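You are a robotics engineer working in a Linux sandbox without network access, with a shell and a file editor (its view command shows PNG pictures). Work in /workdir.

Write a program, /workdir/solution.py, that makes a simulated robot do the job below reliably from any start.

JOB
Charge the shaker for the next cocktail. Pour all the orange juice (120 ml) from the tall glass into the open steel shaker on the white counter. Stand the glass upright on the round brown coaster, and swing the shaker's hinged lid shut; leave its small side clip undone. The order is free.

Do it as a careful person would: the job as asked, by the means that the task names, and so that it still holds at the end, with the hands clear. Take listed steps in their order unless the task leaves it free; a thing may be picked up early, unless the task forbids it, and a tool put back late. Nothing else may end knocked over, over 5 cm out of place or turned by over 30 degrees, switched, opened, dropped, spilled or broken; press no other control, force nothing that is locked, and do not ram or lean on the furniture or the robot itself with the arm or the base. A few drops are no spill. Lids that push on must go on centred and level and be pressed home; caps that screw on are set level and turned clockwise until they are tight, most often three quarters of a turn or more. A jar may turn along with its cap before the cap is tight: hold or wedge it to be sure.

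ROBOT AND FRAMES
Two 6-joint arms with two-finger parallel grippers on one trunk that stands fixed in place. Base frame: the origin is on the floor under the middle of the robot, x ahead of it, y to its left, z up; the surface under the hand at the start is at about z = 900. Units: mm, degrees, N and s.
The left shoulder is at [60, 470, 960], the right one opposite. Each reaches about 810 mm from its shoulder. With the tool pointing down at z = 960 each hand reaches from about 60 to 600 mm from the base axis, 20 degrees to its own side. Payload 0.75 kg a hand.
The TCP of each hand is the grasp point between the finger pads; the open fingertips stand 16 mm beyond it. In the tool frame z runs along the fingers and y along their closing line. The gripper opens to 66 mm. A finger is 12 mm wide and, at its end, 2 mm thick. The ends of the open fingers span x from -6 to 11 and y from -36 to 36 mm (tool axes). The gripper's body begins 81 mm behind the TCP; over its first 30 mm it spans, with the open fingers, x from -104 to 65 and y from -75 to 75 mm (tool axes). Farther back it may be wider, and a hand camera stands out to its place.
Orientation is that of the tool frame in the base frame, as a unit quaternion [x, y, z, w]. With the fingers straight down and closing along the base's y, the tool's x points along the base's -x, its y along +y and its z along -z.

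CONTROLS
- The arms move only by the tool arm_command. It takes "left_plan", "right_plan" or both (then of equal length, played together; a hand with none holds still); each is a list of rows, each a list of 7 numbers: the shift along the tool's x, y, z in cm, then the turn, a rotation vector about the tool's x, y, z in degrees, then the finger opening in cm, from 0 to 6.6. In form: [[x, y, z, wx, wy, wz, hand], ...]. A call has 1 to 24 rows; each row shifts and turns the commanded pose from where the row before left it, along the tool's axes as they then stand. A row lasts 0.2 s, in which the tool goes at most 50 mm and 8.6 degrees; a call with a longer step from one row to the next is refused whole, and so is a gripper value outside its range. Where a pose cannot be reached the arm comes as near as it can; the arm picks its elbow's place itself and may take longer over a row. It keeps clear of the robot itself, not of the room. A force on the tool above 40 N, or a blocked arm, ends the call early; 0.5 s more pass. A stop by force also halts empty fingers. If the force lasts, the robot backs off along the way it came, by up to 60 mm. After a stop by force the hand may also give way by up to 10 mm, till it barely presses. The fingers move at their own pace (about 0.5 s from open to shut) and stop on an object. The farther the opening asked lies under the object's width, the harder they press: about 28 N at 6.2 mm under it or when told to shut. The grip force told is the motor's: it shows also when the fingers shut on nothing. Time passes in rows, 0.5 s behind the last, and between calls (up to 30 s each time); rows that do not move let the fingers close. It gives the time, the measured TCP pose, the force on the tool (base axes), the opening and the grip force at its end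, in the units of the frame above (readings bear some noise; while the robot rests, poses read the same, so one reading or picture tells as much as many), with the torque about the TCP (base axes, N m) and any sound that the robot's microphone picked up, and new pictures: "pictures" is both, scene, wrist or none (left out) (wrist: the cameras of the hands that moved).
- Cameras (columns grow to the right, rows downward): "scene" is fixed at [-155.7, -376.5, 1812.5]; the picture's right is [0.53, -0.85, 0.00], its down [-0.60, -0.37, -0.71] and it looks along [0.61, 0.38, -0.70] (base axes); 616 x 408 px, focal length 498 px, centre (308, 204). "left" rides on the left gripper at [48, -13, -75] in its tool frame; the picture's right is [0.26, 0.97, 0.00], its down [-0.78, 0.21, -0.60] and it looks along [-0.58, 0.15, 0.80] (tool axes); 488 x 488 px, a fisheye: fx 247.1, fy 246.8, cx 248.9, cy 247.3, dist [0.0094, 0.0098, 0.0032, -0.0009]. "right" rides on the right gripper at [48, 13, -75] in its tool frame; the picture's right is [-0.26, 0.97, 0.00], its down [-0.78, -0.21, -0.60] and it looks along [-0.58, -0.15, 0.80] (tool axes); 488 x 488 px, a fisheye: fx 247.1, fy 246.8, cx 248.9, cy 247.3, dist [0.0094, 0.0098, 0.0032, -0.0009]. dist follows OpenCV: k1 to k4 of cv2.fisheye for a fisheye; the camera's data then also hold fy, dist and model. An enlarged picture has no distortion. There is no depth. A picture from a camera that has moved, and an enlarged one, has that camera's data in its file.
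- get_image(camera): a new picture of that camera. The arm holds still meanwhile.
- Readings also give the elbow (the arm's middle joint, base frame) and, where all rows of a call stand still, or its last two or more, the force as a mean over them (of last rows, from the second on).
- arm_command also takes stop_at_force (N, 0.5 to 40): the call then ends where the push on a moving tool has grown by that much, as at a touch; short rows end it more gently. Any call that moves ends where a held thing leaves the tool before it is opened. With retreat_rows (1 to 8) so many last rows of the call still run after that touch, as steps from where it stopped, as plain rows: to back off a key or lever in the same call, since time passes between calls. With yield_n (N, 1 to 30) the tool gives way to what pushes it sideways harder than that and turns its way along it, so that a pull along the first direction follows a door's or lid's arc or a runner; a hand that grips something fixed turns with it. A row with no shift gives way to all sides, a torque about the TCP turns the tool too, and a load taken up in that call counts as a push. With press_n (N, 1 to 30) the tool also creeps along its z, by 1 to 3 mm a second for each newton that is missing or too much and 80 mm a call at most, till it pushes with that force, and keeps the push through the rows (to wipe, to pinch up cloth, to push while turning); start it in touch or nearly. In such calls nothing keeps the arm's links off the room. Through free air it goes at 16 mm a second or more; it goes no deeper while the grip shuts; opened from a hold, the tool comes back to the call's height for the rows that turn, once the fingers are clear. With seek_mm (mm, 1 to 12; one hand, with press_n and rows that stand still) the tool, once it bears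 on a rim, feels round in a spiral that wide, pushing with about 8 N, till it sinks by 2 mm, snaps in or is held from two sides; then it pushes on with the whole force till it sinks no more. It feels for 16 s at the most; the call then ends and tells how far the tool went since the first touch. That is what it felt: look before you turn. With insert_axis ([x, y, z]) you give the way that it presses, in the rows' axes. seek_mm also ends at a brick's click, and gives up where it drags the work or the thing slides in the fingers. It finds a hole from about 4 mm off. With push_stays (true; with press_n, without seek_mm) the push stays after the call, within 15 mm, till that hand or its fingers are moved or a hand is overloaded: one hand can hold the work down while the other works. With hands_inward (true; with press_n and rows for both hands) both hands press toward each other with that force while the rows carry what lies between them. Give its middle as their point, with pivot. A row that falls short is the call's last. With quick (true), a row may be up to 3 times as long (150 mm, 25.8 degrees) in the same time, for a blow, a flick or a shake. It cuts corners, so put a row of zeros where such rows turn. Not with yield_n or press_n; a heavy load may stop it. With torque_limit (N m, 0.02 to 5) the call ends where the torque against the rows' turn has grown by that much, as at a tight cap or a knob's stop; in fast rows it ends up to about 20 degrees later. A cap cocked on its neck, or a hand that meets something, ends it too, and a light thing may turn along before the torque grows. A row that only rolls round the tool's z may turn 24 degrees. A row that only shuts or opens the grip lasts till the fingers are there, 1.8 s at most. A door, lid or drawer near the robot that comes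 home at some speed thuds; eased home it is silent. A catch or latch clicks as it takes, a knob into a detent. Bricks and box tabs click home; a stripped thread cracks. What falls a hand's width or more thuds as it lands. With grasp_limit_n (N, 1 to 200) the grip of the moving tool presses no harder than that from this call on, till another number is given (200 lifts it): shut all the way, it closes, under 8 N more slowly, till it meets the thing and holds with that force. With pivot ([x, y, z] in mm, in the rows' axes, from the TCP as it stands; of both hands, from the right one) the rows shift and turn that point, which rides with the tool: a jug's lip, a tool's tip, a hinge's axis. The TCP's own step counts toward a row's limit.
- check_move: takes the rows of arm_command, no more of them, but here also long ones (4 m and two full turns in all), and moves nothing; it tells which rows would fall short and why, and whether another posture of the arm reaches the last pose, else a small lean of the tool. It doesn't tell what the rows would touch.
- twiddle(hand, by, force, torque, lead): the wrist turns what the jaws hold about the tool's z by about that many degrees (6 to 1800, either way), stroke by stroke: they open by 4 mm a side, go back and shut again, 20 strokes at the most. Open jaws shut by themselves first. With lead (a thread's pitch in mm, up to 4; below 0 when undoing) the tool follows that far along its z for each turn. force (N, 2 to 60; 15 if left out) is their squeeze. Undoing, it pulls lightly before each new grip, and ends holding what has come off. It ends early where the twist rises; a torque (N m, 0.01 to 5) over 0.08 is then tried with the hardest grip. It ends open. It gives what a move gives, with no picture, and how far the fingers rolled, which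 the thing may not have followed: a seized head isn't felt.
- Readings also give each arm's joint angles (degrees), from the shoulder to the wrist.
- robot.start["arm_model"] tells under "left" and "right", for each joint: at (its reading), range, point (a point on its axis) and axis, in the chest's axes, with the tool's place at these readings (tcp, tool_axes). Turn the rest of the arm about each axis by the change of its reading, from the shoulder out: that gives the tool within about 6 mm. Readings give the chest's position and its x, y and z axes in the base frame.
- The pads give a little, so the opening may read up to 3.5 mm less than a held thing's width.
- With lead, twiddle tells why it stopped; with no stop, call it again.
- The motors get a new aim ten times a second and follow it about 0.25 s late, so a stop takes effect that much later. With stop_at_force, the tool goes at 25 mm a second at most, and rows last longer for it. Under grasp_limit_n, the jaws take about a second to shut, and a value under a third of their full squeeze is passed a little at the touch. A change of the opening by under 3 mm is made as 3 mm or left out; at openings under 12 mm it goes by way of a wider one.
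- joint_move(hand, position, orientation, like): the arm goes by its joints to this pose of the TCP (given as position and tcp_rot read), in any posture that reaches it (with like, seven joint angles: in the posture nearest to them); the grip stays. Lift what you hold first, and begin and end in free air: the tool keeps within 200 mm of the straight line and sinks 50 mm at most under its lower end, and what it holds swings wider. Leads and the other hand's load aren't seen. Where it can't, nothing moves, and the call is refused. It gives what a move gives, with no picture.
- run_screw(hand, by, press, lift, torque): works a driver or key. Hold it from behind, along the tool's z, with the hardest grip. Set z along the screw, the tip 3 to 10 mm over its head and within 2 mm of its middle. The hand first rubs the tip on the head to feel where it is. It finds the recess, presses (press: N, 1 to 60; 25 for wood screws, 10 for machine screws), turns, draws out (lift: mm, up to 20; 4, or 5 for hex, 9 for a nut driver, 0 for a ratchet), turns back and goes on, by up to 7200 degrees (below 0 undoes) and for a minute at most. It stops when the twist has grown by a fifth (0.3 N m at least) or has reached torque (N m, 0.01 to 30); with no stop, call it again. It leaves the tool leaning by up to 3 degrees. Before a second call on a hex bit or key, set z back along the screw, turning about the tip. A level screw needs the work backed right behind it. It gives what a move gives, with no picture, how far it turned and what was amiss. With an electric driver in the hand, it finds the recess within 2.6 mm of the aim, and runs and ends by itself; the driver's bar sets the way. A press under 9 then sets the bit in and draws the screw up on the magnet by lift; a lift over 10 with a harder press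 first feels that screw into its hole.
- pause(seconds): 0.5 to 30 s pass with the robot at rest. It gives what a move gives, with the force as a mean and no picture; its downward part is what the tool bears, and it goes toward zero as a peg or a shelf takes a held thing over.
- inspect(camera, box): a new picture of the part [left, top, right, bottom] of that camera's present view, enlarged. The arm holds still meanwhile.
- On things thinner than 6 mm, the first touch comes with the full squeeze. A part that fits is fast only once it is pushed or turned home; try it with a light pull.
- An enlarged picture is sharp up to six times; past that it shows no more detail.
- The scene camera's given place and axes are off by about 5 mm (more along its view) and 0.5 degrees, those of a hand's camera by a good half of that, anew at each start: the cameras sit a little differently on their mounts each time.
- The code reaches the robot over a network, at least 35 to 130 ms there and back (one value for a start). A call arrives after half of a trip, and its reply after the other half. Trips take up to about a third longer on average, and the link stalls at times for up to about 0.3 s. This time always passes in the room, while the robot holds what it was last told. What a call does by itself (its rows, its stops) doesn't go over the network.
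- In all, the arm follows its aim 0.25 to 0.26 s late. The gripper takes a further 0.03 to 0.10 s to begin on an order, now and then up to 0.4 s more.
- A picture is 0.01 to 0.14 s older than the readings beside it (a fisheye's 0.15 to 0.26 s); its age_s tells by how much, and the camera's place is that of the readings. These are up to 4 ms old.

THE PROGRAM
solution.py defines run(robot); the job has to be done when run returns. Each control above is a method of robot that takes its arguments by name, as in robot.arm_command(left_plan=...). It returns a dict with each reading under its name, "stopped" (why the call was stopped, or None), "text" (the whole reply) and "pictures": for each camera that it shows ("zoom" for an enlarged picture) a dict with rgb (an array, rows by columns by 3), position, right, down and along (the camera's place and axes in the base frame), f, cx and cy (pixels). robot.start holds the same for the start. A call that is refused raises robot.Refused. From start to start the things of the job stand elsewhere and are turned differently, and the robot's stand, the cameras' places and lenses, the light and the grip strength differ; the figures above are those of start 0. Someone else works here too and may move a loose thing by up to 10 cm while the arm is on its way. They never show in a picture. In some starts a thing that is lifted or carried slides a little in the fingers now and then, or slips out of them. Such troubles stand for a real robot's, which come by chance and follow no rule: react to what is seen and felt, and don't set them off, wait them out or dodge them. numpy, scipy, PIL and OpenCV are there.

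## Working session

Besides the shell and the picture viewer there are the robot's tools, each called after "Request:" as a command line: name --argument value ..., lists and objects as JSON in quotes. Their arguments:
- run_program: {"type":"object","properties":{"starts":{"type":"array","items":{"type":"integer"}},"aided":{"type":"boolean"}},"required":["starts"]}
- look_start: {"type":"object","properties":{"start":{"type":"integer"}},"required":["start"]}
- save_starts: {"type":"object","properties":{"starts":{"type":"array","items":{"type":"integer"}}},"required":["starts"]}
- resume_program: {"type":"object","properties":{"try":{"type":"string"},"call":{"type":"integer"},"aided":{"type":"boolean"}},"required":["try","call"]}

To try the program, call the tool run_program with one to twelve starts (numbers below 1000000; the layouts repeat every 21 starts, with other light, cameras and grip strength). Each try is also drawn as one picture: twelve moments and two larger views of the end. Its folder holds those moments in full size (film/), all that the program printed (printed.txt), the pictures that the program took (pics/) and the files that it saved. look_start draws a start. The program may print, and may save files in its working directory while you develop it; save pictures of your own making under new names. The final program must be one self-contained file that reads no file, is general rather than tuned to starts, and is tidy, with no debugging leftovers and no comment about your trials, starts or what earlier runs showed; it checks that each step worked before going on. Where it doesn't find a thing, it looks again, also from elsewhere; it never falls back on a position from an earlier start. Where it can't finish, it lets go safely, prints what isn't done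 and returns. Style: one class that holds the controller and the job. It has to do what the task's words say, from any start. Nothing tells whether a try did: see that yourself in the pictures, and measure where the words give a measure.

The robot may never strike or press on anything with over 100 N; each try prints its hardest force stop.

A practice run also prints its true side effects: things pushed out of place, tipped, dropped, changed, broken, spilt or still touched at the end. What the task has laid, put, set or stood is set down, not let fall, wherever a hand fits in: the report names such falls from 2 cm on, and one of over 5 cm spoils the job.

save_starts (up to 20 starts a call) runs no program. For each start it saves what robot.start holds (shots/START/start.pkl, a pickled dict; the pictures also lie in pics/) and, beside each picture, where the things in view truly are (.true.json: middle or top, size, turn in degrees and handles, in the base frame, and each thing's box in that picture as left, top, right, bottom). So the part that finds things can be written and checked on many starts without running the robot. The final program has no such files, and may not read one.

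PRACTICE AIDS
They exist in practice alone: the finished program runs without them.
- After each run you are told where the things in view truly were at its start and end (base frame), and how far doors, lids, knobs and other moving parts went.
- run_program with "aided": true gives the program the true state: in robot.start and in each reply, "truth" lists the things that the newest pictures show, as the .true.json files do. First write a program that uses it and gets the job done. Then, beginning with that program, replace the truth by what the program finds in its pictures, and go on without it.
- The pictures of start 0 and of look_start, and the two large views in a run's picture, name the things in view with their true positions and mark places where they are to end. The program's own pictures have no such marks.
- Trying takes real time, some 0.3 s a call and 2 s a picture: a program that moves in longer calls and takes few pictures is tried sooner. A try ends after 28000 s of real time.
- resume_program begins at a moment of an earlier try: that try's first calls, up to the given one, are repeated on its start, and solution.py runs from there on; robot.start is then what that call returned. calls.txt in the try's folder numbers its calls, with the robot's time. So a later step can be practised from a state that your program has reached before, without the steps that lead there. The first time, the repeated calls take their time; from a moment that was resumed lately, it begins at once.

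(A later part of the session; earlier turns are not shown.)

```bash
cd /workdir/dev; cat p0_head.py p1_geometry.py p2_vision.py
```

```text
"""Pour the juice into the shaker, stand the glass on the coaster and shut the shaker's lid."""
import cv2
import numpy as np
from scipy.spatial.transform import Rotation

HANDS = ("left", "right")
CAMERAS = ("scene",) + HANDS
THINGS = ("glass", "shaker", "coaster", "measure")
UP = np.array([0.0, 0.0, 1.0])

# The arm (mm, degrees). Joints are counted like the right arm's: waist, shoulder, elbow, forearm roll, wrist, roll.
UPPER_ARM, FOREARM, HAND_LENGTH, ELBOW_BEND = 305.8, 300.0, 199.8, 11.2
SHOULDER = {"left": np.array([60.0, 470.0, 960.0]), "right": np.array([60.0, -470.0, 960.0])}
JOINT_SIGN = {"left": np.array([-1, 1, 1, -1, 1, -1]), "right": np.ones(6)}
JOINT_LOW = np.array([-60.0, -90.0, 24.0, -160.0, -98.0, -165.0])
JOINT_HIGH = np.array([120.0, 66.0, 165.0, 160.0, 118.0, 165.0])
POST = (-170.0, 0.0, 110.0, 0.0, 1800.0)
TOOL_IN_WRIST = np.array([[0.0, 0.0, 1.0], [0.0, 1.0, 0.0], [-1.0, 0.0, 0.0]])
# How far the soft joints stay off their aim: as a base and per 600 mm of reach, and for a full glass at that reach.
SAG = [0.0, 0.45, -0.4, 0.0, -0.15, 0.0], [0.0, -1.9, 0.1, 0.0, 0.0, 0.0]
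FRICTION = [0.18, 0.05, 0.4, 0.2, 0.3, 0.2], [0.0, 1.1, 0.0, 0.0, 0.0, 0.0]
LOAD_SAG = [0.0, -0.62, -0.4, 0.0, 0.0, 0.0]
OPEN, GRIP, SHUT = 6.6, 5.0, 0.0
ROW_TIME = 0.2
# Postures high over everything, for looking round and for holding the glass out of the way, and the waist's turns for them.
LOOKOUT, CARRY = np.array([0.0, -25.0, 85.0, 0.0, 75.0, 0.0]), np.array([0.0, -25.0, 100.0, 0.0, 22.0, 0.0])
LOOKOUT_TURNS = (45.0, 10.0, 75.0)

# The hand in tool axes: corners of an open finger, and balls (x, y, z, radius) that fill a shut finger and the palm.
FINGER = [[9.0, 33.0, 16.0], [-1.0, 33.0, 16.0], [-18.2, 37.5, -35.0], [8.2, 36.0, 16.0], [17.5, 50.4, -25.0],
          [-22.0, 39.0, -50.0], [22.0, 39.0, -55.0], [22.0, 75.0, -55.0], [-22.0, 75.0, -55.0]]
FINGER_BALLS = np.array([[4, 1, 12, 5], [3, 4, 0, 8], [1, 8, -15, 12], [0, 11, -35, 18], [0, 12, -62, 22]], float)
PALM_BALLS = np.array([[0, 58, -96, 23], [0, -58, -96, 23], [0, 28, -100, 28], [0, -28, -100, 28], [0, 0, -125, 38],
                       [0, 0, -162, 36], [50, 0, -84, 22], [-50, 0, -130, 22], [-96, 9, -114, 18], [-96, -9, -114, 18],
                       [-80, 9, -123, 18], [-80, -9, -123, 18]], float)

# The things. Each has its origin at the middle of its foot; the shaker's hinge lies along its own +y.
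COUNTER = 900.0
GLASS_RADIUS, GLASS_HEIGHT, JUICE_RADIUS, JUICE_FLOOR = 31.0, 150.0, 28.5, 13.0
COASTER_RADIUS, COASTER_HEIGHT = 50.0, 6.0
SHAKER_RADIUS, SHAKER_HEIGHT = 50.0, 154.0
HINGE = np.array([0.0, 56.6, 158.0])
LID_RADIUS, LID_TOP, LID_OPEN = 52.0, 161.5, 95.0
CLIP_BEARING = -52.0
CENTRE = {"glass": 75.0, "coaster": 3.0, "shaker": 120.0, "measure": 44.0, "fingers": 0.0}
# Upright drums (x, y, radius, bottom, top) that enclose them.
DRUMS = {
    "glass": [(0, 0, 32, 0, 150)],
    "coaster": [(0, 0, 50, 0, 6)],
    "measure": [(0, 0, 24, 0, 90)],
    "shaker": [(0, 0, 51, 0, 154), (0, 55, 15, 70, 163), (40, -51, 13, 118, 143), (54, -69, 14, 130, 152)],
    "lid": [(0, 0, 52, 154, 162), (0, 0, 32, 147, 155), (0, -57, 14, 156, 164)],
}

# Taking the glass: where the fingers hold it, and how far they may be pitched down.
GRIP_POINT = np.array([4.0, 0.0, 75.0])
GRIP_PITCHES = (5.0, 12.0, 20.0, 28.0)
# Pouring: the glass's tilt, and how far its lip then is short of the shaker's axis and above the shaker's rim.
POUR = np.array([[0, 65, 180], [15, 52, 165], [30, 38, 140], [45, 25, 100], [58, 18, 68], [70, 16, 48], [80, 15, 38],
                 [90, 15, 33], [104, 13, 32], [118, 11, 32]], float)
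# Shutting the lid: the shut fingers' tip, and strokes as the spot that it pushes on the lid's back, its run-up and a cost.
FINGERTIP = np.array([4.0, 0.0, 16.0])
STROKES = np.array([[0, -32, LID_TOP, 0, 0, 40, 0], [0, -32, LID_TOP, 0, 0, 60, 1],
                    [26, -22, LID_TOP, 0, 0, 50, 2], [-26, -22, LID_TOP, 0, 0, 50, 2],
                    [28, -14, LID_TOP, 25, 0, 34, 4], [-28, -14, LID_TOP, -25, 0, 34, 4]], float)

# The hand's distance from the glass before it goes in and after it lets go, and the height that it lifts it by.
APPROACH, RETREAT, LIFT = 105.0, 70.0, 60.0
# What a change of hands costs in a plan, how far from the other things it needs to be, and the tries for a step.
RELAY_COST, ATTEMPTS = 16.0, 4
ELBOW_ROOM = {"shaker": 140.0, "coaster": 95.0, "measure": 90.0}

# Where things are looked for, how much round them is enlarged, and how well an outline has to fit where the
# thing is expected, and anywhere else.
SEARCH_LOW, SEARCH_HIGH = (230.0, -620.0), (800.0, 560.0)
EXTENT = {"glass": 110.0, "coaster": 90.0, "shaker": 190.0, "measure": 80.0}
LEAST_MARK = {"glass": 0.33, "coaster": 0.4, "shaker": 0.34, "measure": 0.4}
SURE_MARK = {"glass": 0.55, "coaster": 0.62, "shaker": 0.5, "measure": 0.55}
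# A fit this many standard deviations from what was expected suggests that the thing has moved.
SURPRISING = 4.5

# What is estimated, in blocks of six, and how far each number may be off before anything has been seen.
SPREAD = {
    "left": [1.0, 0.8, 0.8, 2.0, 1.8, 2.0],
    "right": [1.0, 0.8, 0.8, 2.0, 1.8, 2.0],
    "left camera": [1.6, 1.6, 3.5, 0.3, 0.3, 0.3],
    "right camera": [1.6, 1.6, 3.5, 0.3, 0.3, 0.3],
    "scene camera": [4.0, 4.0, 8.0, 0.4, 0.4, 0.4],
    "glass": [25.0, 25.0, 1.0, 0.3, 0.3, 0.1],
    "coaster": [25.0, 25.0, 1.0, 0.3, 0.3, 0.1],
    "shaker": [25.0, 25.0, 1.0, 0.3, 0.3, 10.0],
    "measure": [25.0, 25.0, 1.0, 0.3, 0.3, 0.1],
}
DRIFT = np.array([0.2, 0.25, 0.25, 0.4, 0.4, 0.4])
BLOCK = {name: slice(6 * i, 6 * i + 6) for i, name in enumerate(SPREAD)}


class ShakerJob:
    def __init__(self, robot):
        self.robot = robot
        self.random = np.random.default_rng(0)
        self.state = np.zeros(6 * len(SPREAD))
        self.cover = np.diag(np.concatenate(list(SPREAD.values())) ** 2)
        self.known = set()
        self.holder, self.grip, self.glass_stood = None, None, None
        self.clicked = False
        self.juice = True
        self.lid = LID_OPEN
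        self.setbacks = 0
        start = robot.start
        self.readings = {hand: start for hand in HANDS}
        self.home = {hand: self.joints_of(start, hand) for hand in HANDS}
        self.command = dict(self.home)
        self.opening = {hand: OPEN for hand in HANDS}
        self.lag = {hand: np.zeros(6) for hand in HANDS}
        self.mount = {camera: self.given_pose(start["pictures"][camera]) for camera in CAMERAS}
        for hand in HANDS:
            self.mount[hand] = np.linalg.inv(self.tool_of(start, hand)) @ self.mount[hand]

    # ---------------------------------------------------------------- geometry

    @staticmethod
    def turn(axis, degrees):
        """Rotation matrices about the x (0), y (1) or z (2) axis."""
        angle = np.radians(degrees)
        matrix = np.zeros(np.shape(angle) + (3, 3))
        i, j = (axis + 1) % 3, (axis + 2) % 3
        matrix[..., axis, axis] = 1.0
        matrix[..., i, i] = matrix[..., j, j] = np.cos(angle)
        matrix[..., j, i] = np.sin(angle)
        matrix[..., i, j] = -np.sin(angle)
        return matrix

    @staticmethod
    def spin(vector):
        return Rotation.from_rotvec(vector, degrees=True).as_matrix()

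    @staticmethod
    def spin_of(matrix):
        return Rotation.from_matrix(matrix).as_rotvec(degrees=True)

    @staticmethod
    def pose(place, axes):
        place, axes = np.asarray(place, float), np.asarray(axes, float)
        result = np.zeros(np.broadcast_shapes(place.shape[:-1], axes.shape[:-2]) + (4, 4))
        result[..., :3, :3], result[..., :3, 3], result[..., 3, 3] = axes, place, 1.0
        return result

    @staticmethod
    def carry(pose, points):
        """Points given in a pose's frame, in the frame that the pose is given in."""
        return points @ np.swapaxes(pose[..., :3, :3], -1, -2) + pose[..., None, :3, 3]

    @staticmethod
    def bearing(vector):
        return np.degrees(np.arctan2(vector[..., 1], vector[..., 0]))

    @staticmethod
    def tilt(pose):
        return np.degrees(np.arccos(np.clip(pose[..., 2, 2], -1.0, 1.0)))

    def pierced(self, frame, drum, eye, points, margin=0.0, beyond=False):
        """Which sight lines from `eye` pass through a drum before they reach their points, or anywhere."""
        x, y, radius, bottom, top = drum
        local = self.carry(np.linalg.inv(frame), np.vstack([eye, points])) - [x, y, 0.0]
        eye, rays = local[0], local[1:] - local[0]
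        ends = (np.array([[bottom - margin], [top + margin]]) - eye[2]) / (rays[:, 2] + 1e-9)
        first, last = np.clip(np.sort(ends, 0), 0.0, np.inf if beyond else 1.0)
        nearest = np.clip(-rays[:, :2] @ eye[:2] / (rays[:, :2] ** 2).sum(1), first, last)
        return (first < last) & (np.hypot(*(eye + nearest[:, None] * rays)[:, :2].T) < radius + margin)

    def elbow(self, hand, joints):
        lean = self.turn(2, joints[..., 0]) @ self.turn(1, joints[..., 1] + ELBOW_BEND)
        return SHOULDER[hand] + UPPER_ARM * lean[..., 2]

    def forward(self, hand, joints):
        forearm = self.turn(2, joints[..., 0]) @ self.turn(1, joints[..., 1] + joints[..., 2] - 90.0)
        wrist = self.turn(0, joints[..., 3]) @ self.turn(1, joints[..., 4]) @ self.turn(0, joints[..., 5])
        axes = forearm @ wrist @ TOOL_IN_WRIST
        return self.pose(self.elbow(hand, joints) + FOREARM * forearm[..., 0] + HAND_LENGTH * axes[..., 2], axes)

    @staticmethod
    def joints_of(reply, hand):
        return np.delete(reply[hand + "_joint angles"], 2) * JOINT_SIGN[hand]

    def tool_of(self, reply, hand):
        return self.pose(reply[hand + "_position"], Rotation.from_quat(reply[hand + "_tcp_rot"]).as_matrix())

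    def correction(self, hand, reply, state):
        """What takes the hand's read pose to its true one."""
        joints = self.joints_of(reply, hand)
        read, true = self.forward(hand, np.array([joints, joints + state[BLOCK[hand]]]))
        return true @ np.linalg.inv(read)

    def true_tool(self, hand, reply, state):
        return self.correction(hand, reply, state) @ self.tool_of(reply, hand)

    def thing_pose(self, name, readings, state):
        values = state[BLOCK[name]]
        pose = self.pose(values[:3], self.spin([values[3], values[4], 0.0]) @ self.turn(2, values[5]))
        if name == "glass" and self.holder:
            return self.true_tool(self.holder, readings[self.holder], state) @ self.grip @ pose
        return pose

    def inverse(self, hand, poses, flip):
        """Joints for tool poses, with the wrist bent down (flip 1) or up (-1); NaN where out of reach."""
        wrist = poses[..., :3, 3] - HAND_LENGTH * poses[..., :3, 2] - SHOULDER[hand]
        cosine = ((wrist ** 2).sum(-1) - UPPER_ARM ** 2 - FOREARM ** 2) / (2 * UPPER_ARM * FOREARM)
        bend = np.where(np.abs(cosine) <= 1.0, np.arccos(np.clip(cosine, -1.0, 1.0)), np.nan)
        lean = np.arctan2(np.hypot(wrist[..., 0], wrist[..., 1]), wrist[..., 2])
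        lean = lean - np.arctan2(FOREARM * np.sin(bend), UPPER_ARM + FOREARM * np.cos(bend))
        forearm = self.turn(2, self.bearing(wrist)) @ self.turn(1, np.degrees(lean + bend) - 90.0)
        rest = np.swapaxes(forearm, -1, -2) @ poses[..., :3, :3] @ TOOL_IN_WRIST.T
        angles = [np.radians(self.bearing(wrist)), lean, bend,
                  np.arctan2(flip * rest[..., 1, 0], -flip * rest[..., 2, 0]),
                  flip * np.arccos(np.clip(rest[..., 0, 0], -1.0, 1.0)),
                  np.arctan2(flip * rest[..., 0, 1], flip * rest[..., 0, 2])]
        return np.degrees(np.stack(angles, -1)) + [0.0, -ELBOW_BEND, ELBOW_BEND, 0.0, 0.0, 0.0]

    def facing(self, bearing, pitch, roll=0.0):
        """Tool axes for fingers that point along a bearing, pitched down and rolled by so much."""
        return self.turn(2, bearing) @ self.turn(1, pitch) @ self.turn(0, roll) @ TOOL_IN_WRIST

    def joints(self, hand):
        return self.joints_of(self.readings[hand], hand) + self.state[BLOCK[hand]]

    def tool(self, hand):
        return self.true_tool(hand, self.readings[hand], self.state)

    def place_of(self, name):
        return self.thing_pose(name, self.readings, self.state)

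    # ---------------------------------------------------------------- outlines of the things

    @staticmethod
    def ring(radius, height, count):
        angle = np.arange(count) * 2 * np.pi / count
        cos, sin, zero = np.cos(angle), np.sin(angle), np.zeros(count)
        return np.column_stack([radius * cos, radius * sin, zero + height, -sin, cos, zero])

    @staticmethod
    def lines(corners, count):
        corners = np.array(corners, float)
        share = (np.arange(count)[:, None] + 0.5) / count
        return np.vstack([np.hstack([a + (b - a) * share, np.tile((b - a) / np.linalg.norm(b - a), (count, 1))])
                          for a, b in zip(corners[:-1], corners[1:])])

    def flanks(self, eye, low, high, count):
        """The two sides of a round body between two (radius, height) pairs, counter-clockwise as seen."""
        half = np.degrees(np.arccos(min(low[0] / np.hypot(*eye[:2]), 0.95)))
        sides = []
        for sign in (1, -1):
            out = self.turn(2, self.bearing(eye) + sign * half)[:, 0]
            sides.append(self.lines([out * r + UP * z for r, z in (low, high)[::sign]], count))
        return np.vstack(sides)

    def moved(self, pose, edges):
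        return np.hstack([self.carry(pose, edges[:, :3]), edges[:, 3:] @ pose[:3, :3].T])

    def lid_pose(self, angle):
        axes = self.turn(0, -np.asarray(angle, float))
        return self.pose(HINGE - axes @ HINGE, axes)

    def shaker_outline(self, eye, lid):
        lid_pose = self.lid_pose(lid)
        tab = [[-12, -54, 160], [-12, -68.5, 160], [12, -68.5, 160], [12, -54, 160]]
        lid_edges = [self.ring(LID_RADIUS, 155.0, 36), self.ring(LID_RADIUS, LID_TOP, 36), self.lines(tab, 4),
                     self.ring(32.0, 149.0, 16)]
        clip = [[55, -9, 125], [87, -9, 151], [99, -9, 139], [99, 9, 139], [87, 9, 151], [55, 9, 125]]
        edges = np.vstack([
            self.ring(SHAKER_RADIUS - 1.0, SHAKER_HEIGHT, 48), self.ring(SHAKER_RADIUS + 2.0, 2.5, 56),
            self.flanks(eye, (SHAKER_RADIUS, 8.0), (SHAKER_RADIUS, 146.0), 14),
            self.lines([[-13, 63, 150], [-13, 63, 70], [13, 63, 70], [13, 63, 150]], 5),
            self.moved(self.pose(np.zeros(3), self.turn(2, CLIP_BEARING)), self.lines(clip, 4)),
            self.moved(lid_pose, np.vstack(lid_edges))])
        hidden = self.pierced(np.eye(4), (0.0, 0.0, SHAKER_RADIUS - 3.0, 0.0, SHAKER_HEIGHT - 4.0), eye, edges[:, :3])
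        return edges[~hidden & ~self.pierced(lid_pose, (0.0, 0.0, LID_RADIUS - 1.5, 157.0, 159.0), eye, edges[:, :3])]

    def outline(self, name, eye, lid=None):
        """Edges seen from `eye`, as rows of point and direction, and which of them bound something orange."""
        plain, orange, wall = np.zeros((0, 6)), np.zeros((0, 6)), GLASS_RADIUS - 0.5
< truncated lines 282-340 >
...name, view, state):
        """A thing's pose in a view's camera frame."""
        if name == "fingers":
            thing = self.true_tool(view["camera"], view["readings"][view["camera"]], state)
        else:
            thing = self.thing_pose(name, view["readings"], state)
        return np.linalg.inv(self.camera_pose(view, state)) @ thing

    @staticmethod
    def project(picture, points):
        x, y, z = points[..., 0], points[..., 1], points[..., 2]
        if picture.get("model") == "fisheye":
            radius = np.hypot(x, y) + 1e-9
            angle = np.arctan2(radius, z)
            scale = angle * np.polyval([*picture["dist"][::-1], 1.0], np.minimum(angle, 1.3) ** 2) / radius
        else:
            scale = 1.0 / np.maximum(z, 1.0)
        return np.stack([picture["cx"] + picture["f"] * x * scale,
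                         picture["cy"] + picture.get("fy", picture["f"]) * y * scale], -1)

    def draw(self, view, poses, edges):
        """Pixels of edges, and their normals (toward the orange side), for poses in the camera frame."""
        pixels = self.project(view["picture"], self.carry(poses, edges[:, :3]))
        step = self.project(view["picture"], self.carry(poses, edges[:, :3] + edges[:, 3:])) - pixels
        step /= np.linalg.norm(step, axis=-1, keepdims=True) + 1e-9
        return pixels, np.stack([step[..., 1], -step[..., 0]], -1)

    @staticmethod
    def sample(field, pixels, normals, orange):
        """How well an edge map agrees with edges of these normals at these pixels."""
        flat = np.clip(pixels.reshape(-1, pixels.shape[-2], 2), -9, 9999).astype(np.float32)
        values = cv2.remap(field, flat, None, cv2.INTER_LINEAR).reshape(pixels.shape[:-1] + (4,))
        nx, ny = normals[..., 0], normals[..., 1]
        return np.where(orange, values[..., 2] * nx + values[..., 3] * ny,
                        values[..., 0] * (nx * nx - ny * ny) + values[..., 1] * 2 * nx * ny)

    def agreement(self, view, pixels, normals, orange, blur=0):
        if blur not in view["fields"]:
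            view["fields"][blur] = cv2.GaussianBlur(view["fields"][0], (0, 0), blur)
        return self.sample(view["fields"][blur], pixels, normals, orange)

    def visible_outline(self, name, view, pose, lid=None):
        """The part of a thing's outline that a view shows, thinned where it crowds, and its share of the whole."""
        edges, orange = self.outline(name, np.linalg.inv(pose)[:3, 3], lid)
        points = self.carry(pose, edges[:, :3])
        pixels = self.project(view["picture"], points)
        shown = ((pixels > 3) & (pixels < np.array(view["picture"]["rgb"].shape[1::-1]) - 4)).all(1)
        shown &= points @ view["aim"][2, :3] > 0.43 * np.linalg.norm(points, axis=1)
        if name == "fingers":
            return edges[shown], orange[shown], shown.mean()
        shown &= ~self.covered(name, view, points)
        cell = 4.0 * view["picture"]["f"] / np.linalg.norm(points, axis=1).mean()
        keep = np.flatnonzero(shown)[np.unique(np.round(pixels[shown] / cell) @ [1.0, 1e4], return_index=True)[1]]
        return edges[keep], orange[keep], shown.mean()

    def covered(self, name, view, points):
        """Which of a thing's points (camera frame) are hidden by the robot or by the other things.

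        In a search, those in front of the other things are left out too, lest they be taken for this one.
        """
        if "screens" not in view:
            view["screens"] = self.screens(view)
        to_camera, centres, radii, fingers = view["screens"]
        along = np.clip(points @ centres.T / (points ** 2).sum(1, keepdims=True), 0.0, 1.0)
        hidden = (np.linalg.norm(along[..., None] * points[:, None] - centres, axis=-1) < radii).any(1)
        for frame, drums in self.obstacles(name, "coaster", *["lid"] * (name == "shaker")):
            for drum in drums:
                hidden |= self.pierced(to_camera @ frame, drum, np.zeros(3), points, 4.0 * view["searching"],
                                       view["searching"])
        pixels = np.clip(self.project(view["picture"], points), 0, np.array(fingers.shape[::-1]) - 1).astype(int)
        return hidden | (fingers[pixels[:, 1], pixels[:, 0]] > 0)

    def screens(self, view):
        """The way into a view's frame, balls in it that fill the arms, and a mask of a hand camera's own fingers."""
        camera, parts = view["camera"], []
        fingers = np.zeros(view["picture"]["rgb"].shape[:2], np.uint8)
        for hand in HANDS:
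            reply = view["readings"][hand]
            if hand != camera:
                joints = self.joints_of(reply, hand) + self.state[BLOCK[hand]]
                parts.append(self.arm_balls(hand, joints, self.hand_balls(reply[hand + "_width"] / 10.0)))
                parts.append((np.linspace(SHOULDER[hand], self.elbow(hand, joints), 7), [45.0] * 7))
                continue
            pose = self.seen_pose("fingers", view, self.state)
            finger = np.array(FINGER) + [0.0, reply[hand + "_width"] / 2.0 - 33.0, 0.0]
            for side in (1, -1):
                pixels = self.project(view["picture"], self.carry(pose, finger * [1, side, 1]))
                cv2.fillConvexPoly(fingers, cv2.convexHull(np.clip(pixels, -3e4, 3e4).astype(np.int32)), 1)
        centres, radii = (np.concatenate(column) for column in zip(*parts))
        to_camera = np.linalg.inv(self.camera_pose(view, self.state))
        return to_camera, self.carry(to_camera, centres), radii, cv2.dilate(fingers, np.ones((9, 9), np.uint8))

    # ---------------------------------------------------------------- fitting outlines to pictures

    def nudged(self, name, pose, changes):
        """A pose in the camera frame, shifted and turned about the thing's middle."""
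        centre = pose[:3, 3] + pose[:3, 2] * CENTRE[name]
        turns = self.spin(changes[..., 3:])
        return self.pose(centre + changes[..., :3] + turns @ (pose[:3, 3] - centre), turns @ pose[:3, :3])

    def sensitivity(self, name, view):
        """A thing's pose in the camera frame, and how it changes with the estimated numbers."""
        pose = self.seen_pose(name, view, self.state)
        slopes = np.zeros((6, len(self.state)))
        for block in {name, view["camera"], view["camera"] + " camera", self.holder} & set(BLOCK):
            for index in range(BLOCK[block].start, BLOCK[block].stop):
                other = self.seen_pose(name, view, self.state + 0.01 * (np.arange(len(self.state)) == index))
                slopes[:3, index] = (other - pose)[:3] @ [0.0, 0.0, CENTRE[name], 1.0]
                slopes[3:, index] = self.spin_of(other[:3, :3] @ pose[:3, :3].T)
        return pose, slopes / 0.01

    def roughly_fit(self, name, view, pose, prior):
        """Narrow down a cloud of likely poses, on sharper and sharper edge maps."""
        change, spread, precision = np.zeros(6), 1.5 ** 2 * prior, np.linalg.inv(prior)
        for count, blur in ((2500, 4), (1000, 3), (600, 2), (400, 1.2), (400, 1.2), (300, 0), (300, 0)):
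            edges, orange, _ = self.visible_outline(name, view, self.nudged(name, pose, change))
            if len(edges) < 12:
                break
            tries = change + self.random.standard_normal((count, 6)) @ np.linalg.cholesky(spread).T
            tries[0] = change
            marks = self.agreement(view, *self.draw(view, self.nudged(name, pose, tries), edges), orange, blur).mean(1)
            marks -= 0.004 / (1.0 + blur) * ((tries @ precision) * tries).sum(1)
            best = tries[np.argsort(-marks)[:20]]
            change = best[0]
            spread = 0.1 * spread + 0.9 * (best - change).T @ (best - change) / len(best)
        return change

    def fit(self, name, view):
        """Fit a thing's outline to a view, within what is known. The result holds the estimate that would follow."""
        pose, slopes = self.sensitivity(name, view)
        prior = slopes @ self.cover @ slopes.T + np.diag([0.2, 0.2, 0.2, 0.1, 0.1, 0.1]) ** 2
        change = self.roughly_fit(name, view, pose, prior)
        precision = np.linalg.inv(prior)
        for reach in (3.0, 3.0, 2.0, 2.0, 1.5, 1.5):
            edges, orange, share = self.visible_outline(name, view, self.nudged(name, pose, change))
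            if len(edges) < 12:
                return {"mark": 0.0, "share": share, "surprise": 0.0, "state": self.state, "cover": self.cover}
            pixels, normals = self.draw(view, self.nudged(name, pose, change + 0.05 * np.eye(7, 6, -1)), edges)
            jacobian = ((pixels[1:] - pixels[0]) * normals[0]).sum(2).T / 0.05
            offsets = np.linspace(-reach, reach, 25)[:, None]
            across = pixels[0] + offsets[..., None] * normals[0]
            profile = np.maximum(self.sample(view["strength"], across, normals[0], orange), 0.0)
            profile = (profile / (profile.max(0) + 1e-9)) ** 6 + 1e-9
            miss = (profile * offsets).sum(0) / profile.sum(0)
            support = np.clip(self.agreement(view, pixels[0] + miss[:, None] * normals[0], normals[0], orange), 0, 1)
            weights = support ** 2 / (1.0 + (2.0 * miss / reach) ** 2) / 2.0 ** 2
            posterior = np.linalg.inv(precision + (jacobian.T * weights) @ jacobian)
            change = change + posterior @ ((jacobian.T * weights) @ miss - precision @ change)
        mark = self.agreement(view, *self.draw(view, self.nudged(name, pose, change), edges), orange).mean()
        gain = self.cover @ slopes.T @ precision
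        return {"mark": mark, "share": share, "surprise": np.sqrt(change @ precision @ change),
                "state": self.state + gain @ change, "cover": self.cover - gain @ (prior - posterior) @ gain.T}

    @staticmethod
    def evidence(result):
        """A fit's mark, which counts for less where little of the outline was in view."""
        return result["mark"] * np.sqrt(min(result["share"] / 0.45, 1.0))

    def accept(self, result):
        self.state, self.cover = result["state"].copy(), result["cover"].copy()

    def forget(self, name, values, spread=None):
        """Start a thing's estimate afresh."""
        block = BLOCK[name]
        self.state[block] = values
        self.cover[block, :] = self.cover[:, block] = 0.0
        self.cover[block, block] = np.diag(np.square(SPREAD[name] if spread is None else spread))

    def doubt(self, hand, spread):
        """Trust what is known of an arm's error less."""
        self.cover[BLOCK[hand], BLOCK[hand]] += np.diag(np.square(spread))

    def ground(self, name, places):
        """The height at which a thing stands at these places: the glass may be on the coaster."""
        on_coaster = np.linalg.norm(places - self.place_of("coaster")[:2, 3], axis=-1) < COASTER_RADIUS
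        return COUNTER + COASTER_HEIGHT * (on_coaster & (name == "glass" and "coaster" in self.known))

    def candidates(self, name, view, low, high, count):
        """The places on the counter between two corners where a view shows something most like this thing."""
        camera = self.camera_pose(view, self.state)
        to_camera, eye = np.linalg.inv(camera), camera[:3, 3]
        grid = np.stack(np.meshgrid(*(np.arange(a, b, 6.0) for a, b in zip(low, high))), -1).reshape(-1, 2)
        grid = np.column_stack([grid, self.ground(name, grid)])
        size = np.array(view["picture"]["rgb"].shape[1::-1])
        pixels = self.project(view["picture"], self.carry(to_camera, grid + UP * CENTRE[name]))
        grid = grid[((pixels > -10) & (pixels < size + 10)).all(1)]
        if not len(grid):
            return []
        middle = np.median(grid, 0)
        blur = round(max(0.6, 3.0 * view["picture"]["f"] / np.linalg.norm(eye - middle)), 1)
        marks = []
        turns = np.arange(0.0, 360.0, 15.0) if name == "shaker" else [0.0]
        for turn in turns:
            typical_eye = self.turn(2, -turn) @ [np.hypot(*(eye - middle)[:2]), 0.0, eye[2] - COUNTER]
            edges, orange = self.outline(name, typical_eye)
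            poses = to_camera @ self.pose(grid, self.turn(2, self.bearing(eye - grid) + turn))
            keep = np.arange(len(grid))
            marks.append(np.zeros(len(grid)))
            for stride, width in ((4, 1.5 * blur), (1, blur)):
                pixels, normals = self.draw(view, poses[keep], edges[::stride])
                found = self.agreement(view, pixels, normals, orange[::stride], width).mean(1)
                keep, found = keep[np.argsort(-found)[:400]], np.sort(found)[::-1][:400]
            marks[-1][keep] = found
        marks, places = np.array(marks), []
        for _ in range(count):
            turn, index = np.unravel_index(marks.argmax(), marks.shape)
            if marks[turn, index] <= 0:
                break
            places.append(np.append(grid[index], [0.0, 0.0, self.bearing(eye - grid[index]) + turns[turn], marks[turn, index]]))
            similar = np.abs((np.array(turns) - turns[turn] + 180.0) % 360.0 - 180.0) < 50.0
            marks[np.ix_(similar, np.linalg.norm(grid - grid[index], axis=1) < 35.0)] = 0.0
        return places

    def best_fit(self, name, view, guesses, spread=None):
        """The best of the fits from some fresh guesses at a thing's pose."""
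        before = {"mark": 0.0, "share": 0.0, "state": self.state, "cover": self.cover}
        results = [before]
        for guess in guesses:
            self.accept(before)
            self.forget(name, guess[:6], spread)
            results.append(self.fit(name, view))
        self.accept(before)
        return max(results, key=lambda result: result["mark"] * min(result["share"] / 0.6, 1.0))

    def match(self, name, view, centre, reach):
        """The best fit of a thing that may stand anywhere within `reach` of a place, turned any way."""
        view = dict(view, searching=True)
        guesses = self.candidates(name, view, centre[:2] - reach, centre[:2] + reach, 4)
        return self.best_fit(name, view, [guess for guess in guesses if np.hypot(*(guess[:2] - centre[:2])) < reach + 6.0])

    def read_lid(self, view):
        """The lid's angle that fits a view of the shaker best."""
        pose, angles, marks = self.seen_pose("shaker", view, self.state), np.arange(0.0, 107.0, 2.5), []
        for angle in angles:
            edges, orange, _ = self.visible_outline("shaker", view, pose, angle)
            support = self.agreement(view, *self.draw(view, pose, edges), orange, 1.2) if len(edges) else edges
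            marks.append((support - 0.15).sum())
        return angles[np.argmax(marks)]

    def orange_level(self, view):
        """How orange the lowest part of the glass looks inside."""
        inside = np.vstack([self.ring(12.0, JUICE_FLOOR + height, 12)[:, :3] for height in (3.0, 5.0, 7.0)])
        pixels = self.project(view["picture"], self.carry(self.seen_pose("glass", view, self.state), inside))
        return np.median(cv2.remap(view["orange"], pixels[None].astype(np.float32), None, cv2.INTER_LINEAR))
```

```bash
cd /workdir/dev; sed -n 45,112p p2_vision.py
```

```text
        return edges[~hidden & ~self.pierced(lid_pose, (0.0, 0.0, LID_RADIUS - 1.5, 157.0, 159.0), eye, edges[:, :3])]

    def outline(self, name, eye, lid=None):
        """Edges seen from `eye`, as rows of point and direction, and which of them bound something orange."""
        plain, orange, wall = np.zeros((0, 6)), np.zeros((0, 6)), GLASS_RADIUS - 0.5

        def front(edges):
            return edges[(edges[:, :2] * (eye[:2] - edges[:, :2])).sum(1) > 0]

        if name == "shaker":
            plain = self.shaker_outline(eye, self.lid if lid is None else lid)
        elif name == "coaster":
            orange = self.ring(COASTER_RADIUS, COASTER_HEIGHT, 64)
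            orange[(orange[:, :2] * (eye[:2] - orange[:, :2])).sum(1) > 0, 2] = 0.5
        elif name == "glass" and self.juice and self.tilt(self.place_of("glass")) < 20.0:
            plain = np.vstack([self.ring(wall, GLASS_HEIGHT, 40), self.flanks(eye, (wall, 85.0), (wall, 146.0), 8)])
            orange = np.vstack([self.flanks(eye, (JUICE_RADIUS, JUICE_FLOOR + 1.0), (JUICE_RADIUS, 50.0), 16),
                                front(self.ring(JUICE_RADIUS, JUICE_FLOOR, 48))])
        elif name == "glass":
            plain = np.vstack([self.ring(wall, GLASS_HEIGHT, 48), self.flanks(eye, (wall, 2.0), (wall, 146.0), 16),
                               self.ring(JUICE_RADIUS - 0.5, JUICE_FLOOR - 1.0, 44), front(self.ring(wall, 0.5, 20))])
        elif name == "measure":
            plain = np.vstack([self.ring(20.5, 88.0, 28), self.flanks(eye, (9.0, 42.0), (20.5, 86.0), 8),
                               self.flanks(eye, (18.0, 1.0), (9.0, 34.0), 5), front(self.ring(18.0, 0.5, 16))])
        else:
            finger = np.vstack([self.lines(FINGER[:2], 8), self.lines(FINGER[1:3], 20), self.lines(FINGER[3:5], 12)])
            plain = np.vstack([finger, finger * [1, -1, 1, 1, -1, 1]])
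        return np.vstack([plain, orange]), np.arange(len(plain) + len(orange)) >= len(plain)

    # ---------------------------------------------------------------- pictures

    def blank_view(self, camera):
        """What a camera would see now, without a picture's content."""
        return {"camera": camera, "picture": self.robot.start["pictures"][camera], "readings": dict(self.readings),
                "aim": np.eye(4), "searching": False}

    def make_view(self, camera, picture):
        """A picture with the readings of its moment and its edge maps: plain edges and edges of orange areas."""
        light = cv2.GaussianBlur(np.log(picture["rgb"].astype(np.float32) + 20.0), (0, 0), 0.8)
        orange = np.clip(cv2.GaussianBlur(light[..., 1] - light[..., 2], (0, 0), 0.8), -0.03, None)
        (gx, ox), (gy, oy) = ([cv2.Sobel(layer, cv2.CV_32F, *order) / 8.0 for layer in (light, orange)]
                              for order in ((1, 0), (0, 1)))
        tensor = np.dstack([(gx * gx - gy * gy).mean(2), (2 * gx * gy).mean(2), (gx * gx + gy * gy).mean(2)])
        tensor = cv2.GaussianBlur(tensor, (0, 0), 0.9)
        floor = np.clip(6.0 * np.percentile(tensor[..., 2], 35), 0.008 ** 2, 0.03 ** 2)
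        slope = np.dstack([ox, oy])
        strength = np.dstack([tensor[..., :2] / np.sqrt(tensor[..., 2:] + floor), slope])
        field = np.dstack([tensor[..., :2] / (tensor[..., 2:] + floor),
                           slope / np.sqrt((slope ** 2).sum(2, keepdims=True) + 0.025 ** 2)])
        holder = np.eye(4) if camera == "scene" else self.tool_of(self.readings[camera], camera)
        aim = self.pose(np.zeros(3), (np.linalg.inv(holder @ self.mount[camera]) @ self.given_pose(picture))[:3, :3])
        return dict(self.blank_view(camera), picture=picture, aim=aim, orange=orange, strength=strength,
                    fields={0: field})

    def given_pose(self, picture):
        axes = Rotation.from_matrix(np.column_stack([picture[key] for key in ("right", "down", "along")]))
        return self.pose(picture["position"], axes.as_matrix())

    def camera_pose(self, view, state):
        camera, error = view["camera"], state[BLOCK[view["camera"] + " camera"]]
        pose = self.mount[camera] @ self.pose(error[:3], self.spin(error[3:])) @ view["aim"]
        return pose if camera == "scene" else self.true_tool(camera, view["readings"][camera], state) @ pose

    def seen_pose(self, name, view, state):
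        """A thing's pose in a view's camera frame."""
        if name == "fingers":
            thing = self.true_tool(view["camera"], view["readings"][view["camera"]], state)
        else:
```

```bash
cd /workdir/dev; cat p3_plan.py
```

```text
    # ---------------------------------------------------------------- planning

    def grip_now(self):
        """The held glass's pose in the tool frame, with its x axis pointing the way of the fingers."""
        grip = np.linalg.inv(self.tool(self.holder)) @ self.place_of("glass")
        return grip @ self.pose(np.zeros(3), self.turn(2, self.bearing(grip[2])))

    def grip_for(self, pitch):
        return np.linalg.inv(self.pose(GRIP_POINT, self.facing(0.0, pitch)))

    def hand_balls(self, opening, grip=None):
        """Balls in the tool frame that fill the hand, and the glass if a grip is given."""
        finger = FINGER_BALLS + [0.0, 5.0 * opening, 0.0, 0.0]
        balls = [finger, finger * [1, -1, 1, 1], PALM_BALLS]
        if grip is not None:
            heights = np.linspace(GLASS_RADIUS, GLASS_HEIGHT - GLASS_RADIUS, 5)
            rims = np.vstack([self.ring(GLASS_RADIUS - 3.0, z, 12)[:, :3] for z in (3.0, GLASS_HEIGHT - 3.0)])
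            for centres, radius in ((heights[:, None] * UP, GLASS_RADIUS), (rims, 3.0)):
                balls.append(np.column_stack([self.carry(grip, centres), np.full(len(centres), radius)]))
        return np.vstack(balls)

    def arm_balls(self, hand, joints, balls):
        """Centres and radii of the hand's balls and of the forearm's, at these joint angles."""
        tool, elbow = self.forward(hand, joints), self.elbow(hand, joints)
        wrist = tool[..., :3, 3] - HAND_LENGTH * tool[..., :3, 2]
        forearm = wrist[..., None, :] + np.linspace(0.0, 1.0, 7)[:, None] * (elbow - wrist)[..., None, :]
        return np.concatenate([self.carry(tool, balls[:, :3]), forearm], -2), np.append(balls[:, 3], [38.0] * 7)

    def obstacles(self, *left_out):
        """The things whose places are known, as (frame, drums)."""
        found = {name: self.place_of(name) for name in self.known}
        if "shaker" in found:
            found["lid"] = found["shaker"] @ self.lid_pose(self.lid)
        return [(pose, DRUMS[name]) for name, pose in found.items() if name not in left_out]

    def clearance(self, hand, joints, balls, obstacles):
        """The narrowest gap between the arm and the obstacles, the counter, the other hand or the robot's post."""
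        centres, radii = self.arm_balls(hand, joints, balls)
        other = self.tool(HANDS[hand == "left"])
        gaps = np.minimum(centres[..., 2] - COUNTER + 10.0,
                          np.linalg.norm(centres - other[:3, 3] + 90.0 * other[:3, 2], axis=-1) - 125.0)
        for frame, drums in obstacles + [(np.eye(4), [POST])]:
            x, y, z = np.moveaxis(self.carry(np.linalg.inv(frame), centres), -1, 0)
            for cx, cy, radius, bottom, top in drums:
                out, over = np.hypot(x - cx, y - cy) - radius, np.maximum(z - top, bottom - z)
                outside = np.hypot(np.maximum(out, 0.0), np.maximum(over, 0.0))
                gaps = np.minimum(gaps, outside + np.minimum(np.maximum(out, over), 0.0))
        return (gaps - radii).min(-1)

    @staticmethod
    def in_range(hand, joints):
        mirrored = joints * [JOINT_SIGN[hand][0], 1, 1, 1, 1, 1]
        return ((mirrored > JOINT_LOW) & (mirrored < JOINT_HIGH)).all(-1)

    def choose(self, hand, paths, costs, gaps, wanted_gap=25.0):
        """The best of some tool paths: within the joints' range, with a bent wrist and clear of the things.

        `gaps` tells the clearance along paths of joint angles. The cost is infinite if no path will do.
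        After setbacks some chance comes in, so that a way that has failed is not taken over and over.
        """
        best = {"cost": np.inf, "hand": hand}
        for flip in (-1, 1):
            joints = self.inverse(hand, paths, flip)
            usable = self.in_range(hand, joints).all(1) & (np.abs(joints[..., 4]).min(1) > 11.0)
            usable &= np.abs(np.diff(joints, axis=1)).max((1, 2)) < 50.0
            index, joints = np.flatnonzero(usable), joints[usable]
            if not len(index):
                continue
            gap = gaps(joints)
            strain = (0.025 * np.maximum(68.0 - joints[..., 2], 0.0) ** 2 + 0.4 * np.maximum(joints[..., 2] - 152.0, 0.0)
                      + 0.4 * np.maximum(24.0 - np.abs(joints[..., 4]), 0.0)
                      + 0.1 * np.maximum(np.abs(joints[..., 3:]) - [100.0, 75.0, 150.0], 0.0).sum(-1)).max(1)
            total = costs[index] + strain + 30.0 * np.maximum(1.0 - gap / wanted_gap, 0.0) ** 2
            total += min(self.setbacks, 3) * self.random.random(len(total))
            total[gap < 3.0] = np.inf
            pick = total.argmin()
            if total[pick] < best["cost"]:
                best.update(cost=total[pick], index=index[pick], path=paths[index[pick]], joints=joints[pick],
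                            gap=gap[pick])
        return best

    @staticmethod
    def options(*choices):
        return [column.ravel() for column in np.meshgrid(*choices)]

    def stand_path(self, foot, grip, bearing, steps):
        """Tool poses round a glass that stands at `foot`, each (back, up) from the one that holds it there."""
        axes = self.turn(2, bearing)[..., None, :, :]
        back, up = np.array(steps, float).T[..., None]
        return self.pose(foot - back * axes[..., 0] + up * UP, axes) @ np.linalg.inv(grip)

    def plan_stand(self, hand, foot, grip, standoff):
        """From where the hand best takes the glass from a place, or stands it there."""
        aside = np.arange(-66.0, 67.0, 6.0)
        bearings = self.bearing(foot - SHOULDER[hand]) + aside
        steps = [(standoff, 30), (standoff, 0), (45, 0), (0, 0), (0, LIFT / 2), (0, LIFT)]
        paths = self.stand_path(foot, grip, bearings, steps)
        balls, obstacles = self.hand_balls(OPEN), self.obstacles("glass")
        plan = self.choose(hand, paths, 0.08 * np.abs(aside),
                           lambda joints: self.clearance(hand, joints, balls, obstacles).min(1))
        return dict(plan, bearing=bearings[plan.get("index", 0)], grip=grip)

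    def pour_path(self, grip, bearing, side, offset, tilts):
        """Tool poses for tilts of the glass.

        The fingers point along `bearing`, the glass tips to that `side` of it, `offset` beside the shaker's axis.
        """
        short, above = (np.interp(tilts, POUR[:, 0], column)[:, None] for column in POUR.T[1:])
        way, spout = self.turn(2, bearing + side)[..., None, :, :], self.turn(2, -side)[..., None, :, :]
        lip = self.place_of("shaker")[:3, 3] + (SHAKER_HEIGHT + above) * UP
        lip = lip - short * way[..., 0] + np.asarray(offset)[..., None, None] * way[..., 1]
        tipped = way @ self.turn(1, tilts)
        return self.pose(lip - tipped @ [GLASS_RADIUS, 0.0, GLASS_HEIGHT], tipped @ spout) @ np.linalg.inv(grip)

    def plan_pour(self, hand, grip):
        sides = np.outer([-1, 1], [40.0, 52.0, 65.0, 78.0, 90.0, 104.0]).ravel()
        aside, side, offset = self.options(np.arange(-64.0, 65.0, 8.0), sides, [-9.0, 0.0, 9.0])
        bearings = self.bearing(self.place_of("shaker")[:3, 3] - SHOULDER[hand]) + aside
        balls, obstacles = self.hand_balls(GRIP + 0.8, grip), self.obstacles("glass")
        plan = self.choose(hand, self.pour_path(grip, bearings, side, offset, POUR[:, 0]),
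                           0.04 * np.abs(aside) + 0.08 * np.abs(np.abs(side) - 85.0) + 0.3 * np.abs(offset),
                           lambda joints: self.clearance(hand, joints, balls, obstacles).min(1), 28.0)
        index = plan.get("index", 0)
        return dict(plan, bearing=bearings[index], side=side[index], offset=offset[index])

    def lid_path(self, bearing, pitch, stroke, angles, away=0.0, lift=0.0):
        """Tool poses that keep the fingertips on a stroke's spot of the lid, at these angles of the lid.

        The fingers steepen as the lid comes down. `away` is the share of the run-up that is still to go,
        `lift` a height over the lid's back.
        """
        lids = self.place_of("shaker") @ self.lid_pose(angles)
        spots = stroke[..., None, :3] + np.reshape(away, (-1, 1)) * stroke[..., None, 3:6] + lift * UP
        places = (lids[:, :3, :3] @ spots[..., None])[..., 0] + lids[:, :3, 3]
        pitches = pitch[..., None] + np.maximum(38.0 - pitch[..., None], 0.0) * (1.0 - angles / LID_OPEN)
        axes = self.facing(bearing[..., None], pitches)
        return self.pose(places - axes @ FINGERTIP, axes)

    def plan_lid(self, hand):
        aside, pitch, kind = self.options(np.arange(-70.0, 71.0, 10.0), np.arange(-5.0, 56.0, 10.0), range(len(STROKES)))
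        shaker = self.place_of("shaker")
        bearings = self.bearing(shaker[:3, 3] - SHOULDER[hand]) + aside
        angles = np.append(self.lid, np.linspace(self.lid, 0.0, 6))
        balls = self.hand_balls(SHUT)

        def gaps(joints):
            found = [self.clearance(hand, joints[:, 0], balls, self.obstacles())]
            for step, angle in enumerate(angles):
                lid = [(shaker @ self.lid_pose(angle), DRUMS["lid"])]
                found.append(self.clearance(hand, joints[:, step], PALM_BALLS, self.obstacles("lid") + lid))
            return np.min(found, 0)

        glancing = self.facing(bearings, pitch)[:, :, 2] @ (shaker @ self.lid_pose(self.lid))[:3, 2]
        costs = 0.03 * np.abs(aside) + 0.08 * np.abs(pitch - 40.0) + 25.0 * np.maximum(glancing, 0.0) ** 2 + STROKES[kind, 6]
        plan = self.choose(hand, self.lid_path(bearings, pitch, STROKES[kind], angles, np.eye(len(angles))[0]), costs, gaps, 20.0)
        index = plan.get("index", 0)
        return dict(plan, bearing=bearings[index], pitch=pitch[index], stroke=STROKES[kind[index]])

    def plan_relay(self, taker, grip):
        """Where the held glass can be stood for the other hand: among the things or just behind them, so on the counter."""
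        best, held = {"cost": np.inf}, self.grip_now()
        others = {name: self.place_of(name)[:3, 3] for name in self.known - {"glass"}}
        for other in others.values():
            for share, behind in zip(*self.options(np.linspace(0.0, 0.8, 5), [0.0, 50.0, 100.0])):
                foot = self.glass_stood + share * (other - self.glass_stood) + [behind, 0.0, 0.0]
                foot[2] = COUNTER
                room = min(np.linalg.norm(place - foot) - ELBOW_ROOM[name] for name, place in others.items())
                if room > 0.0:
                    plan = self.plan_stand(self.holder, foot, held, RETREAT)
                    cost = plan["cost"] + self.plan_stand(taker, foot, grip, APPROACH)["cost"] + 0.05 * max(50.0 - room, 0.0)
                    if cost < best["cost"]:
                        best = dict(plan, cost=cost, foot=foot)
        return best

    def route(self, hand, goal):
        """Joint angles along a clear way to a goal, on which a held glass stays near upright."""
        start, count, held = self.joints(hand), 300, self.holder == hand
        share, up, back, aside = self.random.random((4, count, 1))
        between = start + share * (goal - start)
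        poses = self.forward(hand, between)
        outward = self.turn(2, between[:, 0])
        poses[:, :3, 3] += 240.0 * up * UP - 220.0 * back * outward[..., 0] + 200.0 * (aside - 0.5) * outward[..., 1]
        stops = np.vstack([[(start + goal) / 2.0], self.inverse(hand, poses, 1), self.inverse(hand, poses, -1)])
        stops = stops[self.in_range(hand, stops) | (np.arange(len(stops)) == 0)]
        paths = np.concatenate([np.linspace(start, stops, 16, False, axis=1), np.linspace(stops, goal, 17, axis=1)], 1)
        balls = self.hand_balls(self.opening[hand], self.grip_now() if held else None)
        gaps = self.clearance(hand, paths, balls, self.obstacles(*["glass"] * held))
        tools = self.forward(hand, paths)
        lengths = np.linalg.norm(np.diff(tools[..., :3, 3], axis=1), axis=-1)
        cost = lengths.sum(1) + 0.7 * np.abs(np.diff(paths, axis=1)).max(-1).sum(1)
        cost += 12.0 * (lengths * np.maximum(1.0 - gaps[:, 1:] / 70.0, 0.0) ** 2).sum(1)
        cost += 60.0 * np.maximum(min(gaps[0, 0], gaps[0, -1], 30.0) - gaps.min(1), 0.0)
        cost += 0.5 * np.maximum(68.0 - stops[:, 2], 0.0) ** 2
        if held:
            cost += 40.0 * np.maximum(self.tilt(tools @ self.grip_now()).max(1) - 15.0, 0.0)
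        cost[0] -= 40.0
        pick = cost.argmin()
        if gaps[pick].min() < min(gaps[0, 0], gaps[0, -1], 8.0) - 5.0:
            raise RuntimeError("there is no clear way for the arm")
        return paths[pick, 1:]
```

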